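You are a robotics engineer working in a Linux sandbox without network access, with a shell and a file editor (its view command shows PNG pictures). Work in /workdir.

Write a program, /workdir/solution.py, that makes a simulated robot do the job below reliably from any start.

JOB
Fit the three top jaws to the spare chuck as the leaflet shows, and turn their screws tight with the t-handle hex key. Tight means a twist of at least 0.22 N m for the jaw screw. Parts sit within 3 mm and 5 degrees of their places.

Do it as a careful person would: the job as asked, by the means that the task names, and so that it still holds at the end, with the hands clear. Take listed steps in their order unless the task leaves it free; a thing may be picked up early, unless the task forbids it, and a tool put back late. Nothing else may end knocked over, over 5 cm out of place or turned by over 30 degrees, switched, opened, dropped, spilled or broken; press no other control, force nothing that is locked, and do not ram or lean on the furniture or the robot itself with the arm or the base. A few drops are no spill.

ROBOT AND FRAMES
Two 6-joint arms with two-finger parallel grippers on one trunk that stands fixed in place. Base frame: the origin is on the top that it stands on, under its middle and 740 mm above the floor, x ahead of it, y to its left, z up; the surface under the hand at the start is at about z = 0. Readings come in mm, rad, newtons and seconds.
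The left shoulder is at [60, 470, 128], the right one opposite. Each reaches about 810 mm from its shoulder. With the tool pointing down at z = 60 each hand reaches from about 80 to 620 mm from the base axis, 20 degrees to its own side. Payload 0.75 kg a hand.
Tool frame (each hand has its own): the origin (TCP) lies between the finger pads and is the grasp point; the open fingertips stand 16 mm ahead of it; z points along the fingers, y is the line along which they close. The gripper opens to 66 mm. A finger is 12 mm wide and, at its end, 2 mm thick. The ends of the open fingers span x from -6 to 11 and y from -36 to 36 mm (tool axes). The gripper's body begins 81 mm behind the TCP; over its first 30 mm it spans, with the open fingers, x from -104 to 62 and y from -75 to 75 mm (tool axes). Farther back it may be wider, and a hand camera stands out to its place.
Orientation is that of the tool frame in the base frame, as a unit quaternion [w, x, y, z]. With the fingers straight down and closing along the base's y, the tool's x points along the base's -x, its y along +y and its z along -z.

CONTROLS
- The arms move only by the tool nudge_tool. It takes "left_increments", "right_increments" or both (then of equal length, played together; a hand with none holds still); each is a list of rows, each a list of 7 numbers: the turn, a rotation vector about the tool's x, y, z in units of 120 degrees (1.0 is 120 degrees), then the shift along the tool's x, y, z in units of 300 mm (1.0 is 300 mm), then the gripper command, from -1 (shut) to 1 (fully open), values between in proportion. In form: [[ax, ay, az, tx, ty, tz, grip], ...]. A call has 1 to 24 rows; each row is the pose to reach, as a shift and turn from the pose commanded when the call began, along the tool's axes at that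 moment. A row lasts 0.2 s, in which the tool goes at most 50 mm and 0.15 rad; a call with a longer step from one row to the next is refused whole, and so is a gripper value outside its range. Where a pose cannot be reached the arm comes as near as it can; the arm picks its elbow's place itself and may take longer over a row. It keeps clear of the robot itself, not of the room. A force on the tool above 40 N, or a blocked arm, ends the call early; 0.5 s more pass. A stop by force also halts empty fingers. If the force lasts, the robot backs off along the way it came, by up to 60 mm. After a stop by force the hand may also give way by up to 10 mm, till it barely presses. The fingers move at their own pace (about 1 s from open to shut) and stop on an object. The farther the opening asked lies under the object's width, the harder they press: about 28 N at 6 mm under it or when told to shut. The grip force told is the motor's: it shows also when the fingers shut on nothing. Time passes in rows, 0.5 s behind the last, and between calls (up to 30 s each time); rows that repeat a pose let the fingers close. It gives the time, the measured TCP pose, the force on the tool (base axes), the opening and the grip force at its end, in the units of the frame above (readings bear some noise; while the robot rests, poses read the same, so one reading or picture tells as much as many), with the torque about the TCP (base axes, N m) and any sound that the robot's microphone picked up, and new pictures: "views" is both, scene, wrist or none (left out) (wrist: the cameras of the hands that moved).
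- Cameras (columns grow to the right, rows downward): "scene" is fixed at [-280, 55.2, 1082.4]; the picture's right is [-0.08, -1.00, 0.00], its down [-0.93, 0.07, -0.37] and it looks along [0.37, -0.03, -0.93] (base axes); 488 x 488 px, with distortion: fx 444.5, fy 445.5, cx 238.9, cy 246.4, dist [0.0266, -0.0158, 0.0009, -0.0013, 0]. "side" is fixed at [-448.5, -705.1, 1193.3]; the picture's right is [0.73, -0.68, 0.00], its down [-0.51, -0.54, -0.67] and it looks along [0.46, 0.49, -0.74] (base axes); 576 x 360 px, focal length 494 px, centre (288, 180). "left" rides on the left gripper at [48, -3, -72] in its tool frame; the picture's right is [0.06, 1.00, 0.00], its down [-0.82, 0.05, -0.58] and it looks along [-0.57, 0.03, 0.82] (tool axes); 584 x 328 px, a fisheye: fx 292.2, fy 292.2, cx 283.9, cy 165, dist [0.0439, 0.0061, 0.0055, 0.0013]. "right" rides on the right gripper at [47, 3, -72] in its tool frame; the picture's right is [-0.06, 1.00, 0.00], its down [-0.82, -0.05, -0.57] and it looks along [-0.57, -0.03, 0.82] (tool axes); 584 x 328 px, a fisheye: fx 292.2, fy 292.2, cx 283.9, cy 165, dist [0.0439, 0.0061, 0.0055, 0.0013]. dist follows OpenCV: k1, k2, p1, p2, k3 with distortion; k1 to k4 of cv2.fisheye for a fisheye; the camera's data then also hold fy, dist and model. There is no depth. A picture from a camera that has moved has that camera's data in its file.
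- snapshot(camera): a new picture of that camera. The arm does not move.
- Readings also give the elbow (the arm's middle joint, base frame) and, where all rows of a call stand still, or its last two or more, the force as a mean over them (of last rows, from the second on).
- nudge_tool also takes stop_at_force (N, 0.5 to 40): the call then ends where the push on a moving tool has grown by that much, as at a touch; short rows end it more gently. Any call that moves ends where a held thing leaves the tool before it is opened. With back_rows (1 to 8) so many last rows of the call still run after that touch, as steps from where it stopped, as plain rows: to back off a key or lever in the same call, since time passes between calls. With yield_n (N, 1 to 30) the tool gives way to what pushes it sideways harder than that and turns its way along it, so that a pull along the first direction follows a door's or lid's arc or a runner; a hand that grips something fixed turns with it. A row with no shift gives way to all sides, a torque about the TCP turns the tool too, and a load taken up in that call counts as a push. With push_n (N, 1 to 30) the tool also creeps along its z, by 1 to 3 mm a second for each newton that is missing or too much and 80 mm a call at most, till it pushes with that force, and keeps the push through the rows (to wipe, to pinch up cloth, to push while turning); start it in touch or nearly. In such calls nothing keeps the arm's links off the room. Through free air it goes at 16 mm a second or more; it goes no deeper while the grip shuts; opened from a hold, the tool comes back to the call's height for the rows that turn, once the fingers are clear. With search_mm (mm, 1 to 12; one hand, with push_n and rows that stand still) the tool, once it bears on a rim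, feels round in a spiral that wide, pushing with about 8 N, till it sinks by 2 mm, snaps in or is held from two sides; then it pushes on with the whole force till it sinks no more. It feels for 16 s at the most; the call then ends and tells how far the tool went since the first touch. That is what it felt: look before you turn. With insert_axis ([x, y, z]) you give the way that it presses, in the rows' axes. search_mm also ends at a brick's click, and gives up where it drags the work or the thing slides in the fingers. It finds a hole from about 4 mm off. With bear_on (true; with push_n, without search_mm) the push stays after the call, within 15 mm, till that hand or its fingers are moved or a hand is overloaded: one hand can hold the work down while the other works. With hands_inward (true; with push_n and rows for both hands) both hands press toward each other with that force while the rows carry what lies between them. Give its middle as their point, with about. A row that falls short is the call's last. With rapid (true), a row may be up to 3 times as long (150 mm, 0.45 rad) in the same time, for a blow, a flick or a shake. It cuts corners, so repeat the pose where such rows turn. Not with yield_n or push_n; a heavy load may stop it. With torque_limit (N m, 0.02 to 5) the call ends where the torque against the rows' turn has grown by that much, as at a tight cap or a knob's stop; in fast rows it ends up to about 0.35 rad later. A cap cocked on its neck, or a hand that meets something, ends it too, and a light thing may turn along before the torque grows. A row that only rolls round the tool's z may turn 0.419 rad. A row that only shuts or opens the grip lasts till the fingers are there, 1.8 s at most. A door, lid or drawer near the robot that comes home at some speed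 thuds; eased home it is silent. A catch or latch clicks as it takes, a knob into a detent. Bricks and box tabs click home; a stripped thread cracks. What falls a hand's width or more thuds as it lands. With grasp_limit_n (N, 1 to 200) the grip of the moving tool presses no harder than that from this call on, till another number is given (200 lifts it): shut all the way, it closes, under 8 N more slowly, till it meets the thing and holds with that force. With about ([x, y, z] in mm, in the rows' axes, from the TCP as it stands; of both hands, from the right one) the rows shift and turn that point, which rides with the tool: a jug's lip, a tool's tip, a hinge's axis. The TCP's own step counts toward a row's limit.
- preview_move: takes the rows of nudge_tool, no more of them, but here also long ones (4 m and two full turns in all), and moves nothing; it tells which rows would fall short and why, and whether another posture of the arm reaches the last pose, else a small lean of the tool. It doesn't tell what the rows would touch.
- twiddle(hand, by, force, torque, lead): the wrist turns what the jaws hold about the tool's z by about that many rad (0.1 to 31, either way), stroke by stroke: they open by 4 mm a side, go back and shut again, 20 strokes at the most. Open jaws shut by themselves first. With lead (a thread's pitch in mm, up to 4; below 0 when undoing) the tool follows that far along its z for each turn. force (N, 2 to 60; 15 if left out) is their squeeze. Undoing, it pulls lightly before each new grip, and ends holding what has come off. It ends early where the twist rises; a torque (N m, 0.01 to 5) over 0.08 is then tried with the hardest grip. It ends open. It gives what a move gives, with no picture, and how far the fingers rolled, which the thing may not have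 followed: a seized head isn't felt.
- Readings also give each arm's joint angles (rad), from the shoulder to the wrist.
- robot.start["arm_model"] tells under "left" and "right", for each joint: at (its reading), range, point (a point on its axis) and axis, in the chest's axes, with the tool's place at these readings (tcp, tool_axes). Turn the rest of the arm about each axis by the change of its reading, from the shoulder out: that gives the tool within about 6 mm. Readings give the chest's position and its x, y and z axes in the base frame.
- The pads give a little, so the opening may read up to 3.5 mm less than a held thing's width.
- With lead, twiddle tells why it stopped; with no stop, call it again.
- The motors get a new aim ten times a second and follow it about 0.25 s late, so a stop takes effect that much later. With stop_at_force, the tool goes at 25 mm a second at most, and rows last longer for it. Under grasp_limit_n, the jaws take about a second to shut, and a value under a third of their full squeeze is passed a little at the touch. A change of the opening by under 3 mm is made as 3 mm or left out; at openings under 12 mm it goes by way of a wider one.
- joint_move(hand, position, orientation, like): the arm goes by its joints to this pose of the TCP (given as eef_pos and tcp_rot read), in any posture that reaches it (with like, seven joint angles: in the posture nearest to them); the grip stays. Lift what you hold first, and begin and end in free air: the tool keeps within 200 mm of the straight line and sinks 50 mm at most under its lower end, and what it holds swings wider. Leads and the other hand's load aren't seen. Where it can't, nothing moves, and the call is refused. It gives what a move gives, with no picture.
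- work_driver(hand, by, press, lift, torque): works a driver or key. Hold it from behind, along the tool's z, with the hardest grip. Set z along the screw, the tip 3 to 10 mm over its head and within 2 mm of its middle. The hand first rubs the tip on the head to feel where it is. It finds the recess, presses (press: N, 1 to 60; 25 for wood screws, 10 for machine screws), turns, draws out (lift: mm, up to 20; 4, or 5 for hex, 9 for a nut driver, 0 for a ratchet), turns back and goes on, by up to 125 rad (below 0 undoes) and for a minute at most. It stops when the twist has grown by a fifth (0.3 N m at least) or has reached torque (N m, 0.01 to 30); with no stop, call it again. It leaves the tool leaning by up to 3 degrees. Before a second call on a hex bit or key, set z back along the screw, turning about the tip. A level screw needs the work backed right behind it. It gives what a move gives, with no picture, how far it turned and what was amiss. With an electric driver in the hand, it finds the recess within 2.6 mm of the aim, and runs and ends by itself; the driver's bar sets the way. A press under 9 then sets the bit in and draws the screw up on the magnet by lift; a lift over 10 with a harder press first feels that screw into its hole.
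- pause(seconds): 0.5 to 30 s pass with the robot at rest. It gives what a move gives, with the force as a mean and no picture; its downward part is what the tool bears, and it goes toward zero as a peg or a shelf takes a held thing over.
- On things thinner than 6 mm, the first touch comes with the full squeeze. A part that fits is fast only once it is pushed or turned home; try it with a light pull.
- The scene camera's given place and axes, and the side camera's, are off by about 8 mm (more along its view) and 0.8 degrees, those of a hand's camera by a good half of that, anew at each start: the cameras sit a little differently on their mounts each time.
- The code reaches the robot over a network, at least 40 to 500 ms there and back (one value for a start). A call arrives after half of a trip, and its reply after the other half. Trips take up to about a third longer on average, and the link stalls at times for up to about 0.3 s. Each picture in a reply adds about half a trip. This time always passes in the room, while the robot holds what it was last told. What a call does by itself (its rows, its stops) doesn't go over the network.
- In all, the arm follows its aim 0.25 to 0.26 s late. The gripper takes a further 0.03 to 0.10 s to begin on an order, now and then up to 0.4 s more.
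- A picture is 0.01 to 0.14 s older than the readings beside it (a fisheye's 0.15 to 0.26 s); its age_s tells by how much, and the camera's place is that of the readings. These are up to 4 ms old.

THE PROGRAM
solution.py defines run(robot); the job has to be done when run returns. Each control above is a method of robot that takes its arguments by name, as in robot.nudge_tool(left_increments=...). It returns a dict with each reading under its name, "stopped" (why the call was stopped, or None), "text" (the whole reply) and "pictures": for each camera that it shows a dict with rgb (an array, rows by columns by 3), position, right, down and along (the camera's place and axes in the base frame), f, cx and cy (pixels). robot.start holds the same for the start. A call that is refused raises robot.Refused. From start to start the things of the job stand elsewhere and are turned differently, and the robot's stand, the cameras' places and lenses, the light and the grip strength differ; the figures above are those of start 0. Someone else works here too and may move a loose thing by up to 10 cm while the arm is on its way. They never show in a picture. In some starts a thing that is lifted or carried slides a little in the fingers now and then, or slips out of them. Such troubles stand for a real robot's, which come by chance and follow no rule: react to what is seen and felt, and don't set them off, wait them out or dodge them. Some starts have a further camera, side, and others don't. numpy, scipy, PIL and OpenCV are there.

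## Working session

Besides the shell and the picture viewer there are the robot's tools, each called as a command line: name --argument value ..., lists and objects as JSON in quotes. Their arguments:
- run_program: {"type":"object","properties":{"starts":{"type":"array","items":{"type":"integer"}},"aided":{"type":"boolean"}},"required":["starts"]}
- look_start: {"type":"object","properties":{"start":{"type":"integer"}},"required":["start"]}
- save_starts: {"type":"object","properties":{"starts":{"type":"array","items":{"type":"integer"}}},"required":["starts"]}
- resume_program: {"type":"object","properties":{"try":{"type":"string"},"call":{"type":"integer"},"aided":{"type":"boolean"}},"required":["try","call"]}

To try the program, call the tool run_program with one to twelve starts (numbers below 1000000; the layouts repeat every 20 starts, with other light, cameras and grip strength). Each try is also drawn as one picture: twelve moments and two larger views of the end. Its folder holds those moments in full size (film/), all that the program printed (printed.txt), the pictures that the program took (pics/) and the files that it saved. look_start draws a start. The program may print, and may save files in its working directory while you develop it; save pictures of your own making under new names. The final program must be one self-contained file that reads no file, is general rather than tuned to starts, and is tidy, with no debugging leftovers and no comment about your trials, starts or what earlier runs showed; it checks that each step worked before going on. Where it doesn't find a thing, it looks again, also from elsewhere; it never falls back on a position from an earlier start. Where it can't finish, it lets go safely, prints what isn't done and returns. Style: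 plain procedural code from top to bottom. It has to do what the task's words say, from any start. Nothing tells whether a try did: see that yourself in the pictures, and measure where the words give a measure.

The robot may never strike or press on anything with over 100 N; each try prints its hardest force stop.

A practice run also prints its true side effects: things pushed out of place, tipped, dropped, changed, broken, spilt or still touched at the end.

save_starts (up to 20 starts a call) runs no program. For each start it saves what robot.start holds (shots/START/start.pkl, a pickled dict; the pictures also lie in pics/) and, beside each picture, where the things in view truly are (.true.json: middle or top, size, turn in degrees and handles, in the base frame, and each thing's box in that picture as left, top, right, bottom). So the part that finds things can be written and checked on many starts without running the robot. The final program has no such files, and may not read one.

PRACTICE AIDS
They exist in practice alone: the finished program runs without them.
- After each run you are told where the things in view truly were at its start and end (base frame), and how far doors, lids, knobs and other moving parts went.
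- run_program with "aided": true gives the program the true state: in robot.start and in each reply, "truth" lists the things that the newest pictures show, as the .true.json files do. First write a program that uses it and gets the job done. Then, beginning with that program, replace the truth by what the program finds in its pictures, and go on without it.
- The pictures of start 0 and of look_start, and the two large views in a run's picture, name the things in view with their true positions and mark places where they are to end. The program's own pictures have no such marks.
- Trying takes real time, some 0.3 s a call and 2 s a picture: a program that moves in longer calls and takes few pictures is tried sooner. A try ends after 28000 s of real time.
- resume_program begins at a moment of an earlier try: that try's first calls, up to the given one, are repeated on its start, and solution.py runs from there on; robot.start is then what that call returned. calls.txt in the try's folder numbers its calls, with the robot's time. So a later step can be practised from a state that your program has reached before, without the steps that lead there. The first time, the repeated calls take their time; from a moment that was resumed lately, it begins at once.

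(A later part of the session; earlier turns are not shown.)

```bash
cd /workdir && ls && wc -l src/* && cat build.sh && ls runs | tail -20
```

```text
build.sh
dev
pics
runs
shots
solution.py
src
src_025
src_031
src_039
src_046
src_049
src_keyrec
start0
v
  172 src/1_geometry.py
  104 src/2_models.py
  177 src/3_vision.py
  190 src/4_arms.py
  288 src/5_survey.py
  323 src/6_handling.py
  201 src/7_fitting.py
  109 src/8_screws.py
  405 src/9_key.py
 1969 total
#!/bin/bash
# usage: build.sh            -> final program (dev lines stripped)
#        build.sh dev/xx.py  -> with hooks and that file
cd /workdir
python3 - "$@" <<'P'
import sys,glob,re,ast
parts=[open(f).read().strip('\n') for f in sorted(glob.glob('src/[1-9]*.py'))]
s='\n\n\n'.join(parts)+'\n'
if len(sys.argv)>1: s+='\n\n'+''.join(open(f).read()+'\n' for f in ['dev/hook.py']+sys.argv[1:])
else:
    s=re.sub(r'(?m)^ *(dp|checkpoint)\(.*\)\n','',s)
    assert not re.search(r'\bdp\(|DEV|checkpoint|traceback',s)
    for i,l in enumerate(s.split('\n')):
        if len(l)>120: print('long',i+1)
ast.parse(s); open('/tmp/sol.py','w').write(s)
P
cp /tmp/sol.py solution.py
049_start107
049_start108
049_start109
049_start110
049_start111
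049_start112
050_start110
051_start111
052_start106
052_start113
052_start114
052_start115
052_start116
052_start117
052_start118
052_start119
052_start120
052_start121
052_start122
052_start123
```

```bash
cd /workdir && cat src/4_arms* src/6_handling*
```

```text
# ------------------------------------------------------------------ arms
# The joints sag and stick, so each is commanded beyond its goal by a lead. Their readings are off by
# constant offsets, which are found from pictures of the chuck.

SHOULDER = {"left": np.array([60.0, 470, 128]), "right": np.array([60.0, -470, 128])}
OTHER = {"left": "right", "right": "left"}
UPPER_ARM, FOREARM, HAND = np.hypot(300, 59.55), 300.0, 199.8
CRANK = np.degrees(np.arctan2(59.55, 300))
JOINT_LOW = np.array([-170, -100, CRANK + 12, -170, 15, -170])
JOINT_HIGH = np.array([170, 67, 172, 170, 122, 170])
ARMS = {}


def forward(hand, q):
    """The tool's pose at these joint angles (degrees)."""
    return (shift(*SHOULDER[hand]) @ turn("z", q[0]) @ turn("y", q[1]) @ shift(59.55, 0, 300) @ turn("y", q[2])
            @ shift(z=FOREARM) @ turn("z", q[3]) @ turn("y", q[4]) @ turn("z", q[5]) @ shift(z=HAND))


def joints(hand, T):
    w = T[:3, 3] - T[:3, 2] * HAND - SHOULDER[hand]
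    bend = np.arccos(np.clip((w @ w - UPPER_ARM ** 2 - FOREARM ** 2) / (2 * UPPER_ARM * FOREARM), -1, 1))
    pitch = (np.arctan2(np.hypot(w[0], w[1]), w[2])
             - np.arctan2(FOREARM * np.sin(bend), UPPER_ARM + FOREARM * np.cos(bend)))
    q = np.degrees([np.arctan2(w[1], w[0]), pitch, bend]) + [0, -CRANK, CRANK]
    M = (turn("z", q[0]) @ turn("y", q[1] + q[2])).T @ T
    wrist = [np.arctan2(M[1, 2], M[0, 2]), np.arccos(np.clip(M[2, 2], -1, 1)), np.arctan2(M[2, 1], -M[2, 0])]
    return np.r_[q, np.degrees(wrist)]


def reachable(hand, T):
    q = joints(hand, T) - ARMS[hand]["offset"]
    return bool((q > JOINT_LOW).all() and (q < JOINT_HIGH).all())


def bend(hand, T):
    """How far the elbow is bent in this pose."""
    return joints(hand, T)[2] - CRANK


def within_reach(hand, T):
    """The pose, leaned toward the shoulder if the arm would have to be straight for it."""
    axis = unit(np.cross(T[:3, 3] - SHOULDER[hand], [0, 0, 1]))
    for degrees in range(20):
        leaned = frame(Rotation.from_rotvec(axis * np.radians(degrees)).as_matrix() @ T[:3, :3], T[:3, 3])
        if bend(hand, leaned) > 22:
            return leaned
    return T


def pose(hand):
    """Where the tool truly is."""
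    return forward(hand, ARMS[hand]["q"] + ARMS[hand]["offset"])


def note(reply):
    for hand, arm in ARMS.items():
        w, *xyz = reply[hand + "_tcp_rot"]
        arm["q"] = joints(hand, frame(Rotation.from_quat([*xyz, w]).as_matrix(), reply[hand + "_eef_pos"]))
        arm["width"] = reply[hand + "_width"]
    return reply


def start_arms(robot):
    for hand in SHOULDER:
        ARMS[hand] = {"offset": np.zeros(6), "bias": np.zeros(6), "side": np.zeros(6), "opening": 66.0,
                      "mount": None, "held": None, "load": None, "sure": False}
    note(robot.start)
    for hand, arm in ARMS.items():
        arm["aim"] = forward(hand, arm["q"])


def lead(q, side):
    """How far a command has to lie from the joints' angles to move each to the given side (-1 to 1)."""
    upper, fore, roll, bend = np.radians([q[1] + CRANK, q[1] + q[2], q[3], q[4]])
    out = UPPER_ARM * np.sin(upper) + FOREARM * np.sin(fore)
    sag = np.array([0, 0.0034 * (72 - out), -0.33, 0.4 * np.sin(fore) * np.sin(bend) * np.sin(roll),
                    -0.3 * (np.cos(fore) * np.sin(bend) + np.sin(fore) * np.cos(bend) * np.cos(roll)), 0])
    return sag + side * np.array([0.13, 0.38 + 0.0014 * out, 0.32, 0.14, 0.19, 0.15])


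def rows(hand, poses):
    """The poses as rows. Their turns run on from row to row, also beyond half a circle."""
    out, spin = [], np.zeros(3)
    for T in poses:
        v = log(inv(ARMS[hand]["aim"]) @ T)
        spin = min(v[:3], v[:3] - 2 * np.pi * unit(v[:3]), key=lambda r: np.linalg.norm(r - spin))
        out.append([float(x) for x in (*spin / np.radians(120), *v[3:] / 300, ARMS[hand]["opening"] / 33 - 1)])
    return out


def send(robot, hand, aims, **options):
    """Plays commanded poses, with rows put in between where a step is long."""
    arm, steps = ARMS[hand], [ARMS[hand]["aim"]]
    for T in aims:
        last = steps[-1]
        v = log(inv(last) @ T)
        count = int(max(np.linalg.norm(v[:3]) / 0.14, np.linalg.norm(v[3:]) / 45)) + 1
        steps += [last @ exp(v * (k + 1) / count) for k in range(count)]
    for k in range(1, len(steps), 24):
        part = steps[k:k + 24]
        reply = note(robot.nudge_tool(**{hand + "_increments": rows(hand, part)}, **options))
        arm["aim"] = part[-1]
        if reply["stopped"] or "push_n" in options or "out of reach" in reply["text"]:
            arm.update(aim=forward(hand, arm["q"]), sure=False)
            break
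    if arm["held"] and arm["width"] < 4:
        arm["held"] = None
        raise Lost(hand)
    return reply


def renew_aim(robot, hand):
    """Rows count from the commanded pose, which is known only roughly after a stop or a push. This sets it anew."""
    arm = ARMS[hand]
    aim = forward(hand, arm["q"] + lead(arm["q"], 0))
    x, y, z, w = Rotation.from_matrix(aim[:3, :3]).as_quat()
    try:
        note(robot.joint_move(hand=hand, position=aim[:3, 3].tolist(), orientation=[float(v) for v in (w, x, y, z)]))
    except robot.Refused:
        return
    arm.update(aim=aim, sure=True, bias=np.zeros(6), side=np.zeros(6))


def follow(robot, hand, path, free=True, **options):
    """Leads the arm through true joint angles. In free air it learns from how far it ends off."""
    arm, aims = ARMS[hand], []
    last = arm["q"]
    for q in np.array(path) - arm["offset"]:
        arm["side"] = np.clip(arm["side"] + np.clip((q - last) / 0.08, -2, 2), -1, 1)
        if not aims:
            aims.append(forward(hand, last + arm["bias"] + lead(last, arm["side"])))
        aims.append(forward(hand, q + arm["bias"] + lead(q, arm["side"])))
        last = q
    reply = send(robot, hand, aims, **options)
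    if free and not reply["stopped"] and "out of reach" not in reply["text"]:
        arm["bias"] += 0.35 * np.clip(last - arm["q"], -2, 2)
    return reply


def swing(robot, hand, T):
    """A long move through free air, straight in the joints."""
    a, b = joints(hand, pose(hand)), joints(hand, T)
    count = int(np.max(np.abs(b - a) / [4, 4, 4, 6, 6, 7])) + 2
    return follow(robot, hand, [a + (b - a) * s for s in np.r_[np.arange(1, count) / (count - 0.5), 1]])


def glide(robot, hand, T, step=8.0, **options):
    """A straight move of so many mm a row."""
    start = pose(hand)
    v = log(inv(start) @ T)
    count = int(max(np.linalg.norm(v[3:]), np.linalg.norm(v[:3]) * 200) / step) + 1
    return follow(robot, hand, [joints(hand, start @ exp(v * (k + 1) / count)) for k in range(count)], **options)


def settle(robot, hand, T, tolerance=1.0, point=(0, 0, 14), tries=6):
    """Glides again and again till a point of the tool is near enough to where the pose T puts it."""
    for _ in range(tries):
        miss = apply(pose(hand), point) - apply(T, point)
        if np.linalg.norm(miss) < tolerance and np.linalg.norm(log(inv(pose(hand)) @ T)[:3]) < 0.02:
            return True
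        glide(robot, hand, T)
    return np.linalg.norm(apply(pose(hand), point) - apply(T, point)) < tolerance


def roll(robot, hand, degrees, step=8, drift=(0, 0, 0), **options):
    """Turns the tool about its z by so many degrees a row, while it drifts along the base's axes."""
    start, count = ARMS[hand]["aim"], int(abs(degrees) / step) + 1
    return send(robot, hand, [shift(*np.multiply(drift, s)) @ start @ turn("z", degrees * s)
                              for s in np.arange(1, count + 1) / count], **options)


def set_fingers(robot, hand, opening):
    ARMS[hand].update(opening=float(opening), held=None)
    send(robot, hand, [ARMS[hand]["aim"]] * 2)
    return ARMS[hand]["width"]


def look(robot, hand):
    arm = ARMS[hand]
    note(robot.pause(seconds=0.5))
    view = dict(robot.snapshot(camera=hand)["pictures"][hand], hand=hand, q=arm["q"], width=arm["width"], blocked=[])
    view["smooth"] = cv2.GaussianBlur(view["rgb"].astype(np.float32), (0, 0), 0.6)
    if arm["mount"] is not None:
        view["tool"] = pose(hand)
        view["camera"] = view["tool"] @ arm["mount"]
        view["blocked"] = placed(finger_shape(arm["width"]), inv(arm["mount"]))["solids"]
    return view


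# ------------------------------------------------------------------ moving among things

ROBOT = [drum(56, 0, 45), drum(32, 0, 120)] + [solid @ inv(shift(*place[:2])) for place in SHOULDER.values()
                                               for solid in (drum(112, 0, 20), drum(90, 0, 175))]


def hand_points(opening):
    """Points all over the hand, in the tool's frame."""
    h = opening / 2
    points = [(x, side * y, 13.8 - 53.8 * s) for s in np.linspace(0, 1, 12) for side in (1, -1)
              for x in (8.3 + 10.7 * s, 3.4 - 4.5 * s, -1.5 - 19.8 * s) for y in (h + 4 * s, h + 2 + 23.2 * s)]
    for bounds in (((-29, 29), (-h - 27, h + 27), (-66, -38)), ((-25, 25), (-76, 76), (-105, -66)),
                   ((20, 62), (-12, 12), (-90, -62)), ((-104, -25), (-24, 24), (-145, -85)),
                   ((-35, 35), (-35, 35), (-235, -105))):
        grid = np.meshgrid(*[np.linspace(a, b, int((b - a) / 16) + 2) for a, b in bounds])
        points += list(np.stack(grid, -1).reshape(-1, 3))
    return np.array(points)


def leaflet_solid(world):
    """The leaflet, made larger by what its place may be off."""
    corners = [(x, y, z) for y in (-230, 230) for x, z in ((-118, 0), (118, 0), (-20, 275), (20, 275))]
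    return hull(corners) @ inv(world["leaflet"])


def furniture(world):
    masters = [box(20, 84, -16, 16, -22, 3) @ inv(slot["pose"]) for slot in world["slots"]]
    chuck = [solid @ inv(shift(*world["chuck"][:2, 3]))
             for solid in (drum(84, 0, FACE_HEIGHT - 2), box(-96, 96, -96, 96, 0, PLATE_HEIGHT - 1))]
    return ROBOT + world["stands"] + masters + chuck + [leaflet_solid(world)]


def parts_around(world, but=None):
    things = [(model, T) for kind, model in MODELS.items() for T in world[kind] if T is not but]
    things += [(MODELS[kind], slot["pose"] @ SEATS[kind]) for slot in world["slots"] for kind in SEATS if slot[kind]]
    return [solid @ inv(T) for model, T in things for solid in model["solids"]]


def room(poses, opening, solids):
    """How far the hand keeps from the solids in these poses."""
    points = hand_points(opening)
    return gap(np.vstack([apply(T, points) for T in poses]), solids)


def between(hand, A, B, count):
    a, b = joints(hand, A), joints(hand, B)
    return [forward(hand, a + (b - a) * (k + 1) / count) for k in range(count)]


def allowed(robot, hand, poses):
    """Whether the arm can pass through these poses, clear of the robot itself, with the fingers as they stand."""
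    aims = [forward(hand, joints(hand, T) - ARMS[hand]["offset"]) for T in poses]
    try:
        return "every row is in reach" in robot.preview_move(**{hand + "_increments": rows(hand, aims)})["text"]
    except robot.Refused:
        return False


def route(robot, world, hand, T, then=()):
    """Waypoints up, over and down to T that keep clear of things, or None. then: poses that are to follow."""
    arm = ARMS[hand]
    height = max([210 if arm["held"] == "key" else 175] + [key[2, 3] + 130 for key in world["key"] if key[2, 3] > 50])
    up, over = (within_reach(hand, shift(z=max(0, height - X[2, 3])) @ X) for X in (pose(hand), T))
    if not all(reachable(hand, X) for X in (over, T, *then)):
        return None
    hub = np.r_[0.8 * REST[hand][:2, 3], height + 20]
    for middle in ([], [frame(up[:3, :3], hub), frame(over[:3, :3], hub)]):
        stops = [up, *middle, over]
        path = [X for A, B in zip(stops, stops[1:]) for X in between(hand, A, B, 5)]
        least = min(10, room([up, over], 66, furniture(world)) - 2)
        if (all(reachable(hand, X) for X in middle) and room(path, 66, furniture(world)) > max(least, -5)
                and allowed(robot, hand, [up, *path, T, *then])):
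            return stops + [T]
    return None


def travel(robot, world, hand, T):
    stops = route(robot, world, hand, T)
    if stops is None:
        return False
    if stops[0][2, 3] > pose(hand)[2, 3] + 3:
        glide(robot, hand, stops[0], step=15)
    if pose(hand)[2, 3] < stops[0][2, 3] - 25:
        return False
    if not ARMS[hand]["sure"]:
        renew_aim(robot, hand)
    for X in stops[1:-1]:
        swing(robot, hand, X)
    glide(robot, hand, T, step=12)
    return True


def rest(robot, world, hand):
    if apart(pose(hand), REST[hand]) > 30 and not travel(robot, world, hand, REST[hand]):
        raise Failed(f"the {hand} hand finds no way clear of the work")


# ------------------------------------------------------------------ taking hold of things
# A grip is (cost, a turn that leaves the part looking the same, the tool's pose on the part so turned, its width there).

def opening_for(width, spare=16):
    return min(width + spare, 66)


def ready_fingers(robot, hand, opening):
    """Sets the empty fingers, so that previews count with this opening."""
    if abs(ARMS[hand]["width"] - opening) > 3:
        set_fingers(robot, hand, opening)
    ARMS[hand]["opening"] = opening


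def grip_options(world, hand, T, grips, spare=16):
    """The grips that fit a part as it lies, each with a score for the room that it leaves the hand."""
    solids, options = furniture(world) + parts_around(world, but=T), []
    for cost, flip, grip, width in grips:
        line_in = [T @ flip @ grip @ shift(z=-d) for d in (55, 25, 0)]
        if lean_of(line_in[2]) > 136.5 and reachable(hand, line_in[2]):
            space = room(line_in, opening_for(width, spare), solids)
            if space > 1:
                options.append((min(space, 12) + 0.01 * min(space, 50) - cost, T, T @ flip, grip, width))
    return options


def choose_grip(robot, world, hand, options, spare):
    """The best of the options that the arm can get to and lift from: (listed pose, pose, grip, width) or None."""
    for _, listed, T, grip, width in sorted(options, key=lambda item: -item[0])[:24]:
        ready_fingers(robot, hand, opening_for(width, spare))
        lifts = [within_reach(hand, shift(z=z) @ T @ grip) for z in (-4, 50, 100, 150)]
        if route(robot, world, hand, T @ grip @ shift(z=-55), lifts):
            return listed, T, grip, width
    return None


def load(hand):
    """Where the held thing is."""
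    return pose(hand) @ ARMS[hand]["load"]


def see_load(view, spread=(0.7, 15, 0.7, 5, 0.5, 5)):
    """Measures how the held thing lies in the fingers, and adds it to what blocks the view.

    Gives the share of its edges that were found.
    """
    arm = ARMS[view["hand"]]
    model, guess, pads = MODELS[arm["held"]], view["tool"] @ arm["load"], inv(arm["load"]) @ shift(3.4, 0, 10)
    swung = [pads @ turn("y", a) @ inv(pads) @ shift(z=z) for a in range(-30, 31, 6) for z in (-3, 0, 3)]
    fits = [locate(view, model, guess, spread)]
    for enough, slides in ((0.7, [0]), (0.5, [8, 16, 24, 32])):
        if max(share for _, share, _ in fits) < enough:
            fits += [locate(view, model, shift(z=-mm) @ guess, spread, 20, swung) for mm in slides]
    T, share, _ = max(fits, key=lambda item: item[1])
    if share > 0.5:
        arm["load"] = inv(view["tool"]) @ T
    view["blocked"] = behind(view, [(model, view["tool"] @ arm["load"])])["blocked"]
    return share


def has_slid(hand, before, mm, degrees):
    """Whether the held thing lies farther than that from how it lay before, as seen at the fingertips."""
    off = log(shift(-3.4, 0, -12) @ ARMS[hand]["load"] @ inv(before) @ shift(3.4, 0, 12))
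    dp("  slid", off[3:], round(np.degrees(np.linalg.norm(off[:3]))))
    return np.linalg.norm(off[3:]) > mm or np.linalg.norm(off[:3]) > np.radians(degrees)


def grasp(robot, hand, kind, T, width):
    """Shuts the fingers on the thing whose pose is T. Gives whether they stop at its width."""
    ARMS[hand]["load"] = inv(pose(hand)) @ T
    if -3.7 < set_fingers(robot, hand, 0) - width < 1.5:
        ARMS[hand]["held"] = kind
    return ARMS[hand]["held"] is not None


def close_in(robot, hand, kind, T, grip):
    """Brings the open fingers round a part, looking at it anew on the way. Gives its pose, or None."""
    for distance, pixels in ((20, 40), (0, 12)):
        T = see_loose(look(robot, hand), kind, T, pixels)
        if T is None:
            return None
        glide(robot, hand, T @ grip @ shift(z=-distance), step=6)
    seen = see_loose(look(robot, hand), kind, T, 6)
    dp("  close", seen is not None and P(inv(T) @ seen))
    if seen is not None and np.linalg.norm(seen[:3, 3] - T[:3, 3]) < 4:
        T = seen
    settle(robot, hand, T @ grip, tries=4)
    return T if np.linalg.norm(log(inv(pose(hand)) @ T @ grip)[3:]) < 4 else None


def pick(robot, world, hand, kind, choice):
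    """Takes a loose part and lifts it. Gives whether it is seen in the fingers."""
    listed, part, grip, width = choice
    opening = ARMS[hand]["opening"]
    if not travel(robot, world, hand, part @ grip @ shift(z=-55)):
        return False
    world[kind] = [T for T in world[kind] if T is not listed]
    seen = close_in(robot, hand, kind, part, grip)
    if seen is not None:
        if grasp(robot, hand, kind, seen, width):
            glide(robot, hand, shift(z=25 if kind == "screw" else 12) @ pose(hand), step=4)
            if see_load(look(robot, hand)) > 0.5 and not has_slid(hand, inv(grip), 4, 14):
                return True
            glide(robot, hand, seen @ grip, step=4, free=False)
        set_fingers(robot, hand, opening)
    glide(robot, hand, within_reach(hand, part @ grip @ shift(z=-80)))
    world["lost"].append(part[:2, 3])
    return False


def lower_into(robot, hand, place, above, needed, overtravel=3):
    """Lowers the held thing onto its place from so high above. Where it is held up, it tries again close by.

    Gives whether it got down to the needed height.
    """
    arm = ARMS[hand]
    for x, y in [(0, 0), (0, 0), *ring(0.9, 0, 4)[:, :2], *ring(1.8, 0, 7)[:, :2]]:
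        settle(robot, hand, place @ shift(x, y, above) @ inv(arm["load"]), 0.8, arm["load"][:3, 3], 4)
        dp("lower from", P(inv(place) @ load(hand)))
        glide(robot, hand, place @ shift(x, y, -overtravel) @ inv(arm["load"]), step=1.5, free=False)
        dp("lower", P(inv(place) @ load(hand)))
        if (inv(place) @ load(hand))[2, 3] < needed:
            return True
        glide(robot, hand, place @ shift(x, y, above + 3) @ inv(arm["load"]), step=2)
        see_load(look(robot, hand))
    return False


# ------------------------------------------------------------------ parts that lie awkwardly or have fallen over

# Where each kind can be held to move it: (a pose whose y is the fingers' line, the width there, a cost).
HOLDS = {"nut": [(shift(z=9) @ turn("z", 90), 30, 0)] + [(shift(x, 0, 15.5), 11.5, abs(x) / 3) for x in (0, -8, 8)],
         "jaw": [(shift(-2, 0, 19), 29.8, 0), (shift(-2, 0, 18) @ turn("z", 90), 63, 8)],
         "screw": [(shift(z=25), 15.6, 0), (shift(z=15) @ turn("x", 90), 30, 2), (shift(z=11), 9.6, 4)]}


def best_tilt(kind, in_hand):
    """The tool's tilt at which to let go of a held part, so that it comes to rest the best way up that it can.

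    Gives a cost, that tilt and the lean at which the part will rest.
    """
    rests = [lean_of(T) for T in RESTS[kind]]
    leans = [(tilt, lean_of(down(tilt) @ in_hand)) for tilt in range(-38, 39, 2)]
    return min((abs(lean - rest) + 0.4 * abs(rest - rests[0]), tilt, rest) for tilt, lean in leans for rest in rests)


def moving_grips(kind, T):
    """Grips from above on a part as it lies. Those cost less by which it can be set down the right way up."""
    grips, floor = [], apply(T, points_of(MODELS[kind]))[:, 2].min()
    for place, width, cost in HOLDS[kind]:
        hold = T @ place
        if abs(hold[2, 1]) < 0.3:
            for heading in yaw_of(hold @ turn("z", 90)) + np.array([-90, 90]):
                for tilt in (0, 12, -12, 25, -25, 32, -32, 38, -38):
                    tool = shift(*hold[:3, 3]) @ turn("z", heading) @ down(tilt) @ shift(-3.4, 0, -10.8)
                    low = apply(tool, [(-1.5, 0, 13.8), (8.3, 0, 13.8)])[:, 2].min()
                    grip = inv(T) @ shift(z=max(0, floor + 1.5 - low)) @ tool
                    missing = best_tilt(kind, inv(grip))[0]
                    grips.append((cost + 0.8 * max(missing - 15, 0) + 0.05 * abs(tilt), np.eye(4), grip, width))
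    return grips


def put_down(robot, world, hand, grips=()):
    """Sets the held part on a free place of the table, where one of the grips will fit it."""
    arm, kind = ARMS[hand], ARMS[hand]["held"]
    _, tilt, lean = best_tilt(kind, arm["load"])
    points = apply(down(tilt) @ arm["load"], points_of(MODELS[kind]))
    tool = shift(*-points.mean(0)[:2], -points[:, 2].min()) @ down(tilt)
    resting = tool @ arm["load"] if lean > 1 else shift(z=-(tool @ arm["load"])[2, 3]) @ level(tool @ arm["load"])
    if lean > 1 and kind != "screw":
        grips = moving_grips(kind, resting)
    opening, solids = opening_for(arm["width"]), furniture(world) + parts_around(world)
    spots = [(x, y * np.sign(SHOULDER[hand][1]), 5) for x in range(60, 301, 20) for y in range(130, 421, 20)]
    spots.sort(key=lambda p: 0.03 * np.hypot(p[0] - 170, abs(p[1]) - 240) - min(gap(np.array([p]), solids), 70))
    options = []
    for x, y, _ in spots[:16:3]:
        for heading in range(0, 360, 30):
            T = shift(x, y) @ turn("z", heading) @ tool
            space = room([T, T @ shift(z=-40)], opening, solids)
            if space > 4 and reachable(hand, T):
                later = [option[0] for option in grip_options(world, hand, T @ inv(tool) @ resting, grips)]
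                options.append((min(space, 15) + max(later, default=-50), T))
    for _, T in sorted(options, key=lambda item: -item[0])[:24]:
        over = shift(z=20) @ T
        if route(robot, world, hand, over, [shift(z=-4) @ T]) and travel(robot, world, hand, over):
            dp("put down", P(T @ arm["load"]), tilt, lean)
            glide(robot, hand, shift(z=-1.5) @ T, step=3, free=False)
            set_fingers(robot, hand, opening)
            glide(robot, hand, T @ shift(z=-55))
            world["lost"].append((T @ arm["load"])[:2, 3])
            return
    raise Failed(f"there is no free place to put a {kind} down")


def hindrances(world, hand, kind, wanted):
    """What might be moved so that a part can be taken: the part itself, then those that are in the hand's way."""
    grips, found = moving_grips(kind, wanted), [(kind, wanted)]
    count = len(grip_options(world, hand, wanted, grips))
    for other, T in [(other, T) for other in HOLDS for T in world[other]]:
        without = {**world, other: [X for X in world[other] if X is not T]}
        if len(grip_options(without, hand, wanted, grips)) > count:
            found.append((other, T))
    return found


def fetch(robot, world, hand, kind, grips):
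    """Tries once to take a part by one of the grips. If none fits, it moves the part or what lies next to it instead.

    Gives whether the hand holds a part by one of the grips.
    """
    for spare in (16, 7):
        options = [option for T in world[kind] for option in grip_options(world, hand, T, grips, spare)]
        choice = choose_grip(robot, world, hand, options, spare)
        if choice:
            return pick(robot, world, hand, kind, choice)
        for other, T in [item for wanted in world[kind] for item in hindrances(world, hand, kind, wanted)]:
            choice = choose_grip(robot, world, hand, grip_options(world, hand, T, moving_grips(other, T), spare), spare)
            if choice:
                if pick(robot, world, hand, other, choice):
                    put_down(robot, world, hand, grips if other == kind else ())
                return False
    world["lost"] += [T[:2, 3] for T in world[kind]]
    world[kind] = []
    return False
```

```bash
cd /workdir && cat src/7_fitting* src/8_screws*
```

```text
# ------------------------------------------------------------------ nuts and jaws

def on_chuck(world, slot):
    """What has been fitted so far, as (model, pose) pairs, when this slot is seen at this pose."""
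    out = []
    for other in world["slots"]:
        T = slot @ turn("z", 120 * np.round((yaw_of(other["pose"]) - yaw_of(slot)) / 120))
        out += [(model, T @ seat) for name, model, seat in (("nut", NUT, NUT_SEAT), ("jaw", JAW, JAW_SEAT))
                if other[name]]
    return out


def see_slot(view, world, slot):
    """The slot's pose as this view has it, which is what counts for a hand in this posture."""
    T, share, _ = locate(behind(view, on_chuck(world, slot)), CHUCK, slot, (0.6, 0.6, 1.5, 4, 4, 2.5), 12)
    return T if share > 0.55 else slot


def nut_at(slot, depth, side=0, height=0, cant=0):
    """A nut whose lower left front corner lies so deep in the slot. Canted (0 to 1), that corner leads."""
    corner = shift(15, 8.3, 0)
    return (slot @ NUT_SEAT @ shift(depth - 29.1, side, height) @ corner @ turn("z", -7 * cant) @ turn("y", -10 * cant)
            @ inv(corner))


def nut_corner(slot, T):
    """Depth, side and height of that corner for a nut whose pose is T."""
    return apply(inv(nut_at(slot, 0)) @ T, (15, 8.3, 0)) - (15, 8.3, 0)


def nut_grips(robot, world, slot):
    """Grips by the back of the neck, from either end, with which the hand can get to the slot.

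    Those that leave little room to the robot's post cost more.
    """
    ready_fingers(robot, "left", opening_for(11.5))
    grips = []
    for cost, tilt, x in ((0, 33, -4), (0.5, 38, -4), (1, 27, -4), (2, 43, -3), (3, 40, -1), (4, 20, -4), (7, 10, -4)):
        grip = shift(x, 0, 10.7) @ down(tilt) @ shift(-8.3, 0, -13.8)
        for extra, depth in ((0, -12), (5, -6)):
            places = (25, 0, 32, 1), (depth, 0, 20, 1), (depth, 0, -2, 1), (16, 0, 0, 0)
            poses = [nut_at(slot, *place) @ grip for place in places]
            if room(poses, 24, [leaflet_solid(world)]) > 0 and route(robot, world, "left", poses[0], poses[1:]):
                grips += [(cost + extra, turn("z", flip), grip, 11.5) for flip in (0, 180)]
                break
    return grips


def start_nut(robot, world, slot):
    """Slides the held nut into the slot as far as the fingers allow. Gives the slot's pose, or None.

    The leading corner goes into the open middle of the slot's mouth and is then drawn to its floor and wall.
    """
    hand, arm = "left", ARMS["left"]

    def tool(*place):
        return nut_at(slot, *place) @ inv(arm["load"])

    def corner():
        return nut_corner(slot, load(hand))

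    if not travel(robot, world, hand, tool(25, 0, 32, 1)):
        return None
    taken = arm["load"]
    press = min(5, 5 * (apart(pose(hand), shift(*SHOULDER[hand])) / 480) ** 2)
    for attempt in range(7):
        view = look(robot, hand)
        if see_load(view) < 0.5 or has_slid(hand, taken, 4, 18):
            break
        slot = see_slot(view, world, slot)
        dp("corner", corner(), P(inv(arm["load"])), P(slot))
        if not allowed(robot, hand, [tool(-4, -2.5, 4.5, 1), tool(5, 0, -2, 1), tool(12, 0, 0, 0)]):
            break
        if attempt == 0:
            glide(robot, hand, tool(-5.5, -2.5, 22, 1))
        glide(robot, hand, tool(-5.5, -2.5, 4.5, 1), step=5)
        if attempt == 0:
            continue
        settle(robot, hand, tool(-3, -2.5, 4.5, 1), 1.8, apply(arm["load"], (15, 8.3, 0)))
        dp("  settled", corner())
        glide(robot, hand, tool(3.5, -2.5, 4.5, 1), step=1.5, free=False)
        dp("  touch", corner())
        for extra in (0, 3):
            glide(robot, hand, tool(4.5, -2.5, -press - extra, 1), step=1.5, free=False)
            dp("  floor", corner())
            if corner()[2] < 1.8:
                break
        glide(robot, hand, tool(5, 5, 1 - press - extra, 1), step=1.5, free=False)
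        dp("  drawn", corner())
        if corner()[2] < -2:
            press *= 0.6
        if np.abs(corner()[1:]).max() < 2.3:
            glide(robot, hand, tool(9, 3, -press / 2, 0.6), step=1.5, free=False)
            dp("  in", corner())
            glide(robot, hand, tool(17, 0, 0, 0), step=1.5, free=False)
            dp("  home", corner())
            if corner()[0] > 8.5 and np.abs(corner()[1:]).max() < 2.5:
                return slot
        glide(robot, hand, shift(*slot[:3, 0] * (corner()[0] + 5.5)) @ pose(hand), step=2)
    return None


def see_nut(view, slot):
    """How deep the nut lies in the slot, or None if it does not show there."""
    guess = nut_at(slot, 20)
    T, share, _ = locate(behind(view, [(CHUCK, slot)]), NUT, guess, (1.5, 3, 2, 20, 0.6, 0.5), 3,
                         [shift(x) for x in range(-12, 11, 2)])
    top = colours(view, T, [(x, y, 18.3) for x in (-12, -8, 8, 12) for y in (-3, 3)])
    dp("see_nut", round(share, 2), nut_corner(slot, T), np.median(top, 0))
    return nut_corner(slot, T)[0] if share > 0.3 and np.median(top[:, 2] / top[:, 1]) < 0.8 else None


def push_nut_home(robot, world, slot):
    """Lets go of the nut and pushes it to the slot's end with the shut fingers."""
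    hand, arm = "left", ARMS["left"]
    depth = nut_corner(slot, load(hand))[0]
    tilt = 180 - lean_of(inv(arm["load"])) - 8
    pusher = shift(-15 - 7.3 * np.tan(np.radians(tilt + 11.3)), 0, 11) @ down(tilt) @ shift(-8.3, 0, -13.8)
    set_fingers(robot, hand, 25)
    glide(robot, hand, nut_at(slot, depth - 4, 0, 2) @ pusher, step=3)
    settle(robot, hand, nut_at(slot, depth - 4) @ pusher, 1.7, tries=3)
    set_fingers(robot, hand, 0)
    for beyond in (6, 9, 11, 13):
        glide(robot, hand, nut_at(slot, 29.1 + beyond) @ pusher, step=2, free=False)
        dp("pushed", nut_corner(slot, pose(hand) @ inv(pusher)))
        glide(robot, hand, nut_at(slot, 24) @ pusher, step=3)
        view = look(robot, hand)
        slot = see_slot(view, world, slot)
        depth = see_nut(view, slot)
        if depth is not None and depth > 28.4:
            break
    glide(robot, hand, shift(z=45) @ pose(hand))
    if depth is None:
        view = look(robot, hand)
        depth = see_nut(view, see_slot(view, world, slot))
    if depth is not None and depth < 28:
        raise Failed("a T-nut sticks in its slot")
    return depth is not None


def set_nut(robot, world, slot):
    seen = start_nut(robot, world, slot)
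    return seen is not None and push_nut_home(robot, world, seen)


def jaw_grips(robot, world, slot):
    """Grips across the jaw, over its weight, with which the hand can get to its seat."""
    ready_fingers(robot, "left", opening_for(29.8))
    grips, solids = [], [leaflet_solid(world)] + parts_around(world)
    ways = (180, 10), (180, 20), (180, 0), (0, 10), (0, 0), (180, 28), (180, -10), (0, 20), (0, -10)
    for rank, (heading, tilt) in enumerate(ways):
        grip = shift(-2, 0, 21) @ turn("z", heading) @ down(tilt) @ shift(-2, 0, -2)
        poses = [slot @ shift(z=z) @ JAW_SEAT @ grip for z in (50, -2)]
        if room(poses, 44, solids) > 3 and route(robot, world, "left", poses[0], poses[1:]):
            grips.append((0.7 * rank, np.eye(4), grip, 29.8))
    return grips


def seated(slot, T):
    """Whether a jaw with this pose sits on the master jaw."""
    off = log(inv(slot @ JAW_SEAT) @ T)
    return np.linalg.norm(off[:3]) < np.radians(4) and np.linalg.norm(off[3:5]) < 2 and off[5] < 2.2


def set_jaw(robot, world, slot):
    """Sets the held jaw on its master jaw. Gives whether it sits there."""
    hand, arm = "left", ARMS["left"]
    if not travel(robot, world, hand, slot @ shift(z=48) @ JAW_SEAT @ inv(arm["load"])):
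        return False
    for height in (14, 7, None):
        view = look(robot, hand)
        if see_load(view) < 0.5:
            return False
        slot = see_slot(view, world, slot)
        dp("jaw at", P(inv(slot @ JAW_SEAT) @ load(hand)), P(slot), P(inv(arm["load"])))
        if height:
            glide(robot, hand, slot @ shift(z=height) @ JAW_SEAT @ inv(arm["load"]))
    for _ in range(3):
        if not lower_into(robot, hand, slot @ JAW_SEAT, 5.5, 1.3):
            return False
        view = look(robot, hand)
        see_load(view)
        slot = see_slot(view, world, slot)
        dp("jaw pressed", P(inv(slot @ JAW_SEAT) @ load(hand)))
        if seated(slot, load(hand)):
            break
        glide(robot, hand, shift(z=7) @ pose(hand), step=3)
    else:
        return False
    set_fingers(robot, hand, 44)
    glide(robot, hand, shift(z=30) @ pose(hand))
    view = look(robot, hand)
    slot = see_slot(behind(view, [(JAW, slot @ JAW_SEAT)]), world, slot)
    T, share, _ = locate(view, JAW, slot @ JAW_SEAT, (4, 4, 4, 3, 3, 3), 10)
    dp("jaw sits", round(share, 2), P(inv(slot @ JAW_SEAT) @ T))
    glide(robot, hand, shift(z=20) @ pose(hand))
    if share > 0.45 and not seated(slot, T):
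        world["jaw"].insert(0, T)
    return share > 0.45 and seated(slot, T)


# ------------------------------------------------------------------ screws

def see_jawed(view, slot):
    T, share, _ = locate(view, JAWED_CHUCK, slot, (0.6, 0.6, 1.5, 4, 4, 2.5), 12)
    dp("jawed", round(share, 2), P(T))
    return T if share > 0.5 else slot


def hole_of(slot):
    """The upright axis of a slot's screw, from the level of the master jaw's top."""
    return shift(*(slot @ HOLE)[:3, 3])


def screw_heading(robot, world, slot, grip):
    """The heading of a screw with which the right hand, in this grip, best gets it to its hole. Or None."""
    hand, solids, options = "right", furniture(world) + parts_around(world), []
    for heading in range(0, 360, 15):
        poses = [hole_of(slot) @ turn("z", heading) @ shift(z=z) @ grip for z in (45, 10)]
        if all(reachable(hand, T) for T in poses) and room(poses, 26, solids) > 1:
            options.append((max(0, 60 - bend(hand, poses[0])) + 0.05 * abs(joints(hand, poses[0])[5]), heading, poses))
    for cost, heading, poses in sorted(options, key=lambda item: item[0])[:5]:
        if route(robot, world, hand, poses[0], poses[1:]):
            return heading, cost
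    return None


def screw_grips(robot, world, slot):
    """Grips by the head, from all sides, with which the hand can bring a screw to its hole."""
    ready_fingers(robot, "right", opening_for(15.6))
    grips = []
    for tilt in range(-40, 41, 10):
        grip = shift(z=23.5 + 0.11 * abs(tilt)) @ down(tilt) @ shift(-3.4, 0, 0.075 * abs(tilt) - 13.8)
        found = screw_heading(robot, world, slot, grip)
        if found:
            grips += [(0.2 * (abs(tilt - 5) + found[1]) + 0.01 * abs(a - 210), turn("z", a), grip, 15.6)
                      for a in range(30, 390, 30)]
    return grips


def screw_stands(view, slot):
    """Whether a screw shows in the slot's hole, standing on the mouth of the nut's thread."""
    slot = see_jawed(view, slot)
    T, share, _ = locate(behind(view, [(JAWED_CHUCK, slot)]), SCREW_HEAD, hole_of(slot) @ shift(z=2),
                         (2, 2, 0.5, 1, 1, 4), 3, [shift(z=z) for z in (-3, 0, 3)])
    dp("stands", round(share, 2), P(inv(hole_of(slot)) @ T))
    return share > 0.55 and 0 < (inv(hole_of(slot)) @ T)[2, 3] < 8


def set_screw(robot, world, slot):
    """Stands the held screw in the jaw's hole. Gives whether it is seen there."""
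    hand, arm = "right", ARMS["right"]
    heading, _ = screw_heading(robot, world, slot, inv(arm["load"])) or (None, None)
    dp("heading", heading)
    if heading is None:
        return False

    def at(height):
        return hole_of(slot) @ turn("z", heading) @ shift(z=height)

    if not travel(robot, world, hand, at(45) @ inv(arm["load"])):
        return False
    for height in (31, 23):
        view = look(robot, hand)
        if see_load(view) < 0.5:
            return False
        slot = see_jawed(view, slot)
        dp("screw", P(inv(arm["load"])), P(inv(at(0)) @ load(hand)))
        settle(robot, hand, at(height) @ inv(arm["load"]), 1.0, arm["load"][:3, 3], 3)
    if not lower_into(robot, hand, at(7), 15, 4):
        return False
    set_fingers(robot, hand, 26)
    inward = -slot[:3, 0]
    for step in ((0, 0, 25), (0, 0, 20), 25 * inward):
        glide(robot, hand, within_reach(hand, shift(*step) @ pose(hand)))
        if screw_stands(look(robot, hand), slot):
            return True
    return False


# ------------------------------------------------------------------ one part after the other

STEPS = {"nut": ("left", nut_grips, set_nut),
         "jaw": ("left", jaw_grips, set_jaw),
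         "screw": ("right", screw_grips, set_screw)}


def fit_part(robot, world, slot, kind):
    """Fetches a part and fits it at this slot. One that will not go in is put down and taken anew."""
    hand, find_grips, set_part = STEPS[kind]
    rest(robot, world, OTHER[hand])
    for _ in range(15):
        try:
            wanted = {other: sum(not s[other] for s in world["slots"]) for other in STEPS if STEPS[other][0] == hand}
            survey(robot, world, hand, wanted if hand == "left" else dict(wanted, key=1))
            grips = find_grips(robot, world, slot["pose"])
            if fetch(robot, world, hand, kind, grips):
                if set_part(robot, world, slot["pose"]):
                    slot[kind] = True
                    return
                if ARMS[hand]["held"]:
                    put_down(robot, world, hand, grips)
                else:
                    world["lost"].append(pose(hand)[:2, 3])
        except Lost:
            dp("SLIPPED", P(pose(hand)))
            world["lost"].append(pose(hand)[:2, 3])
    raise Failed(f"a {kind} could not be fitted")
```

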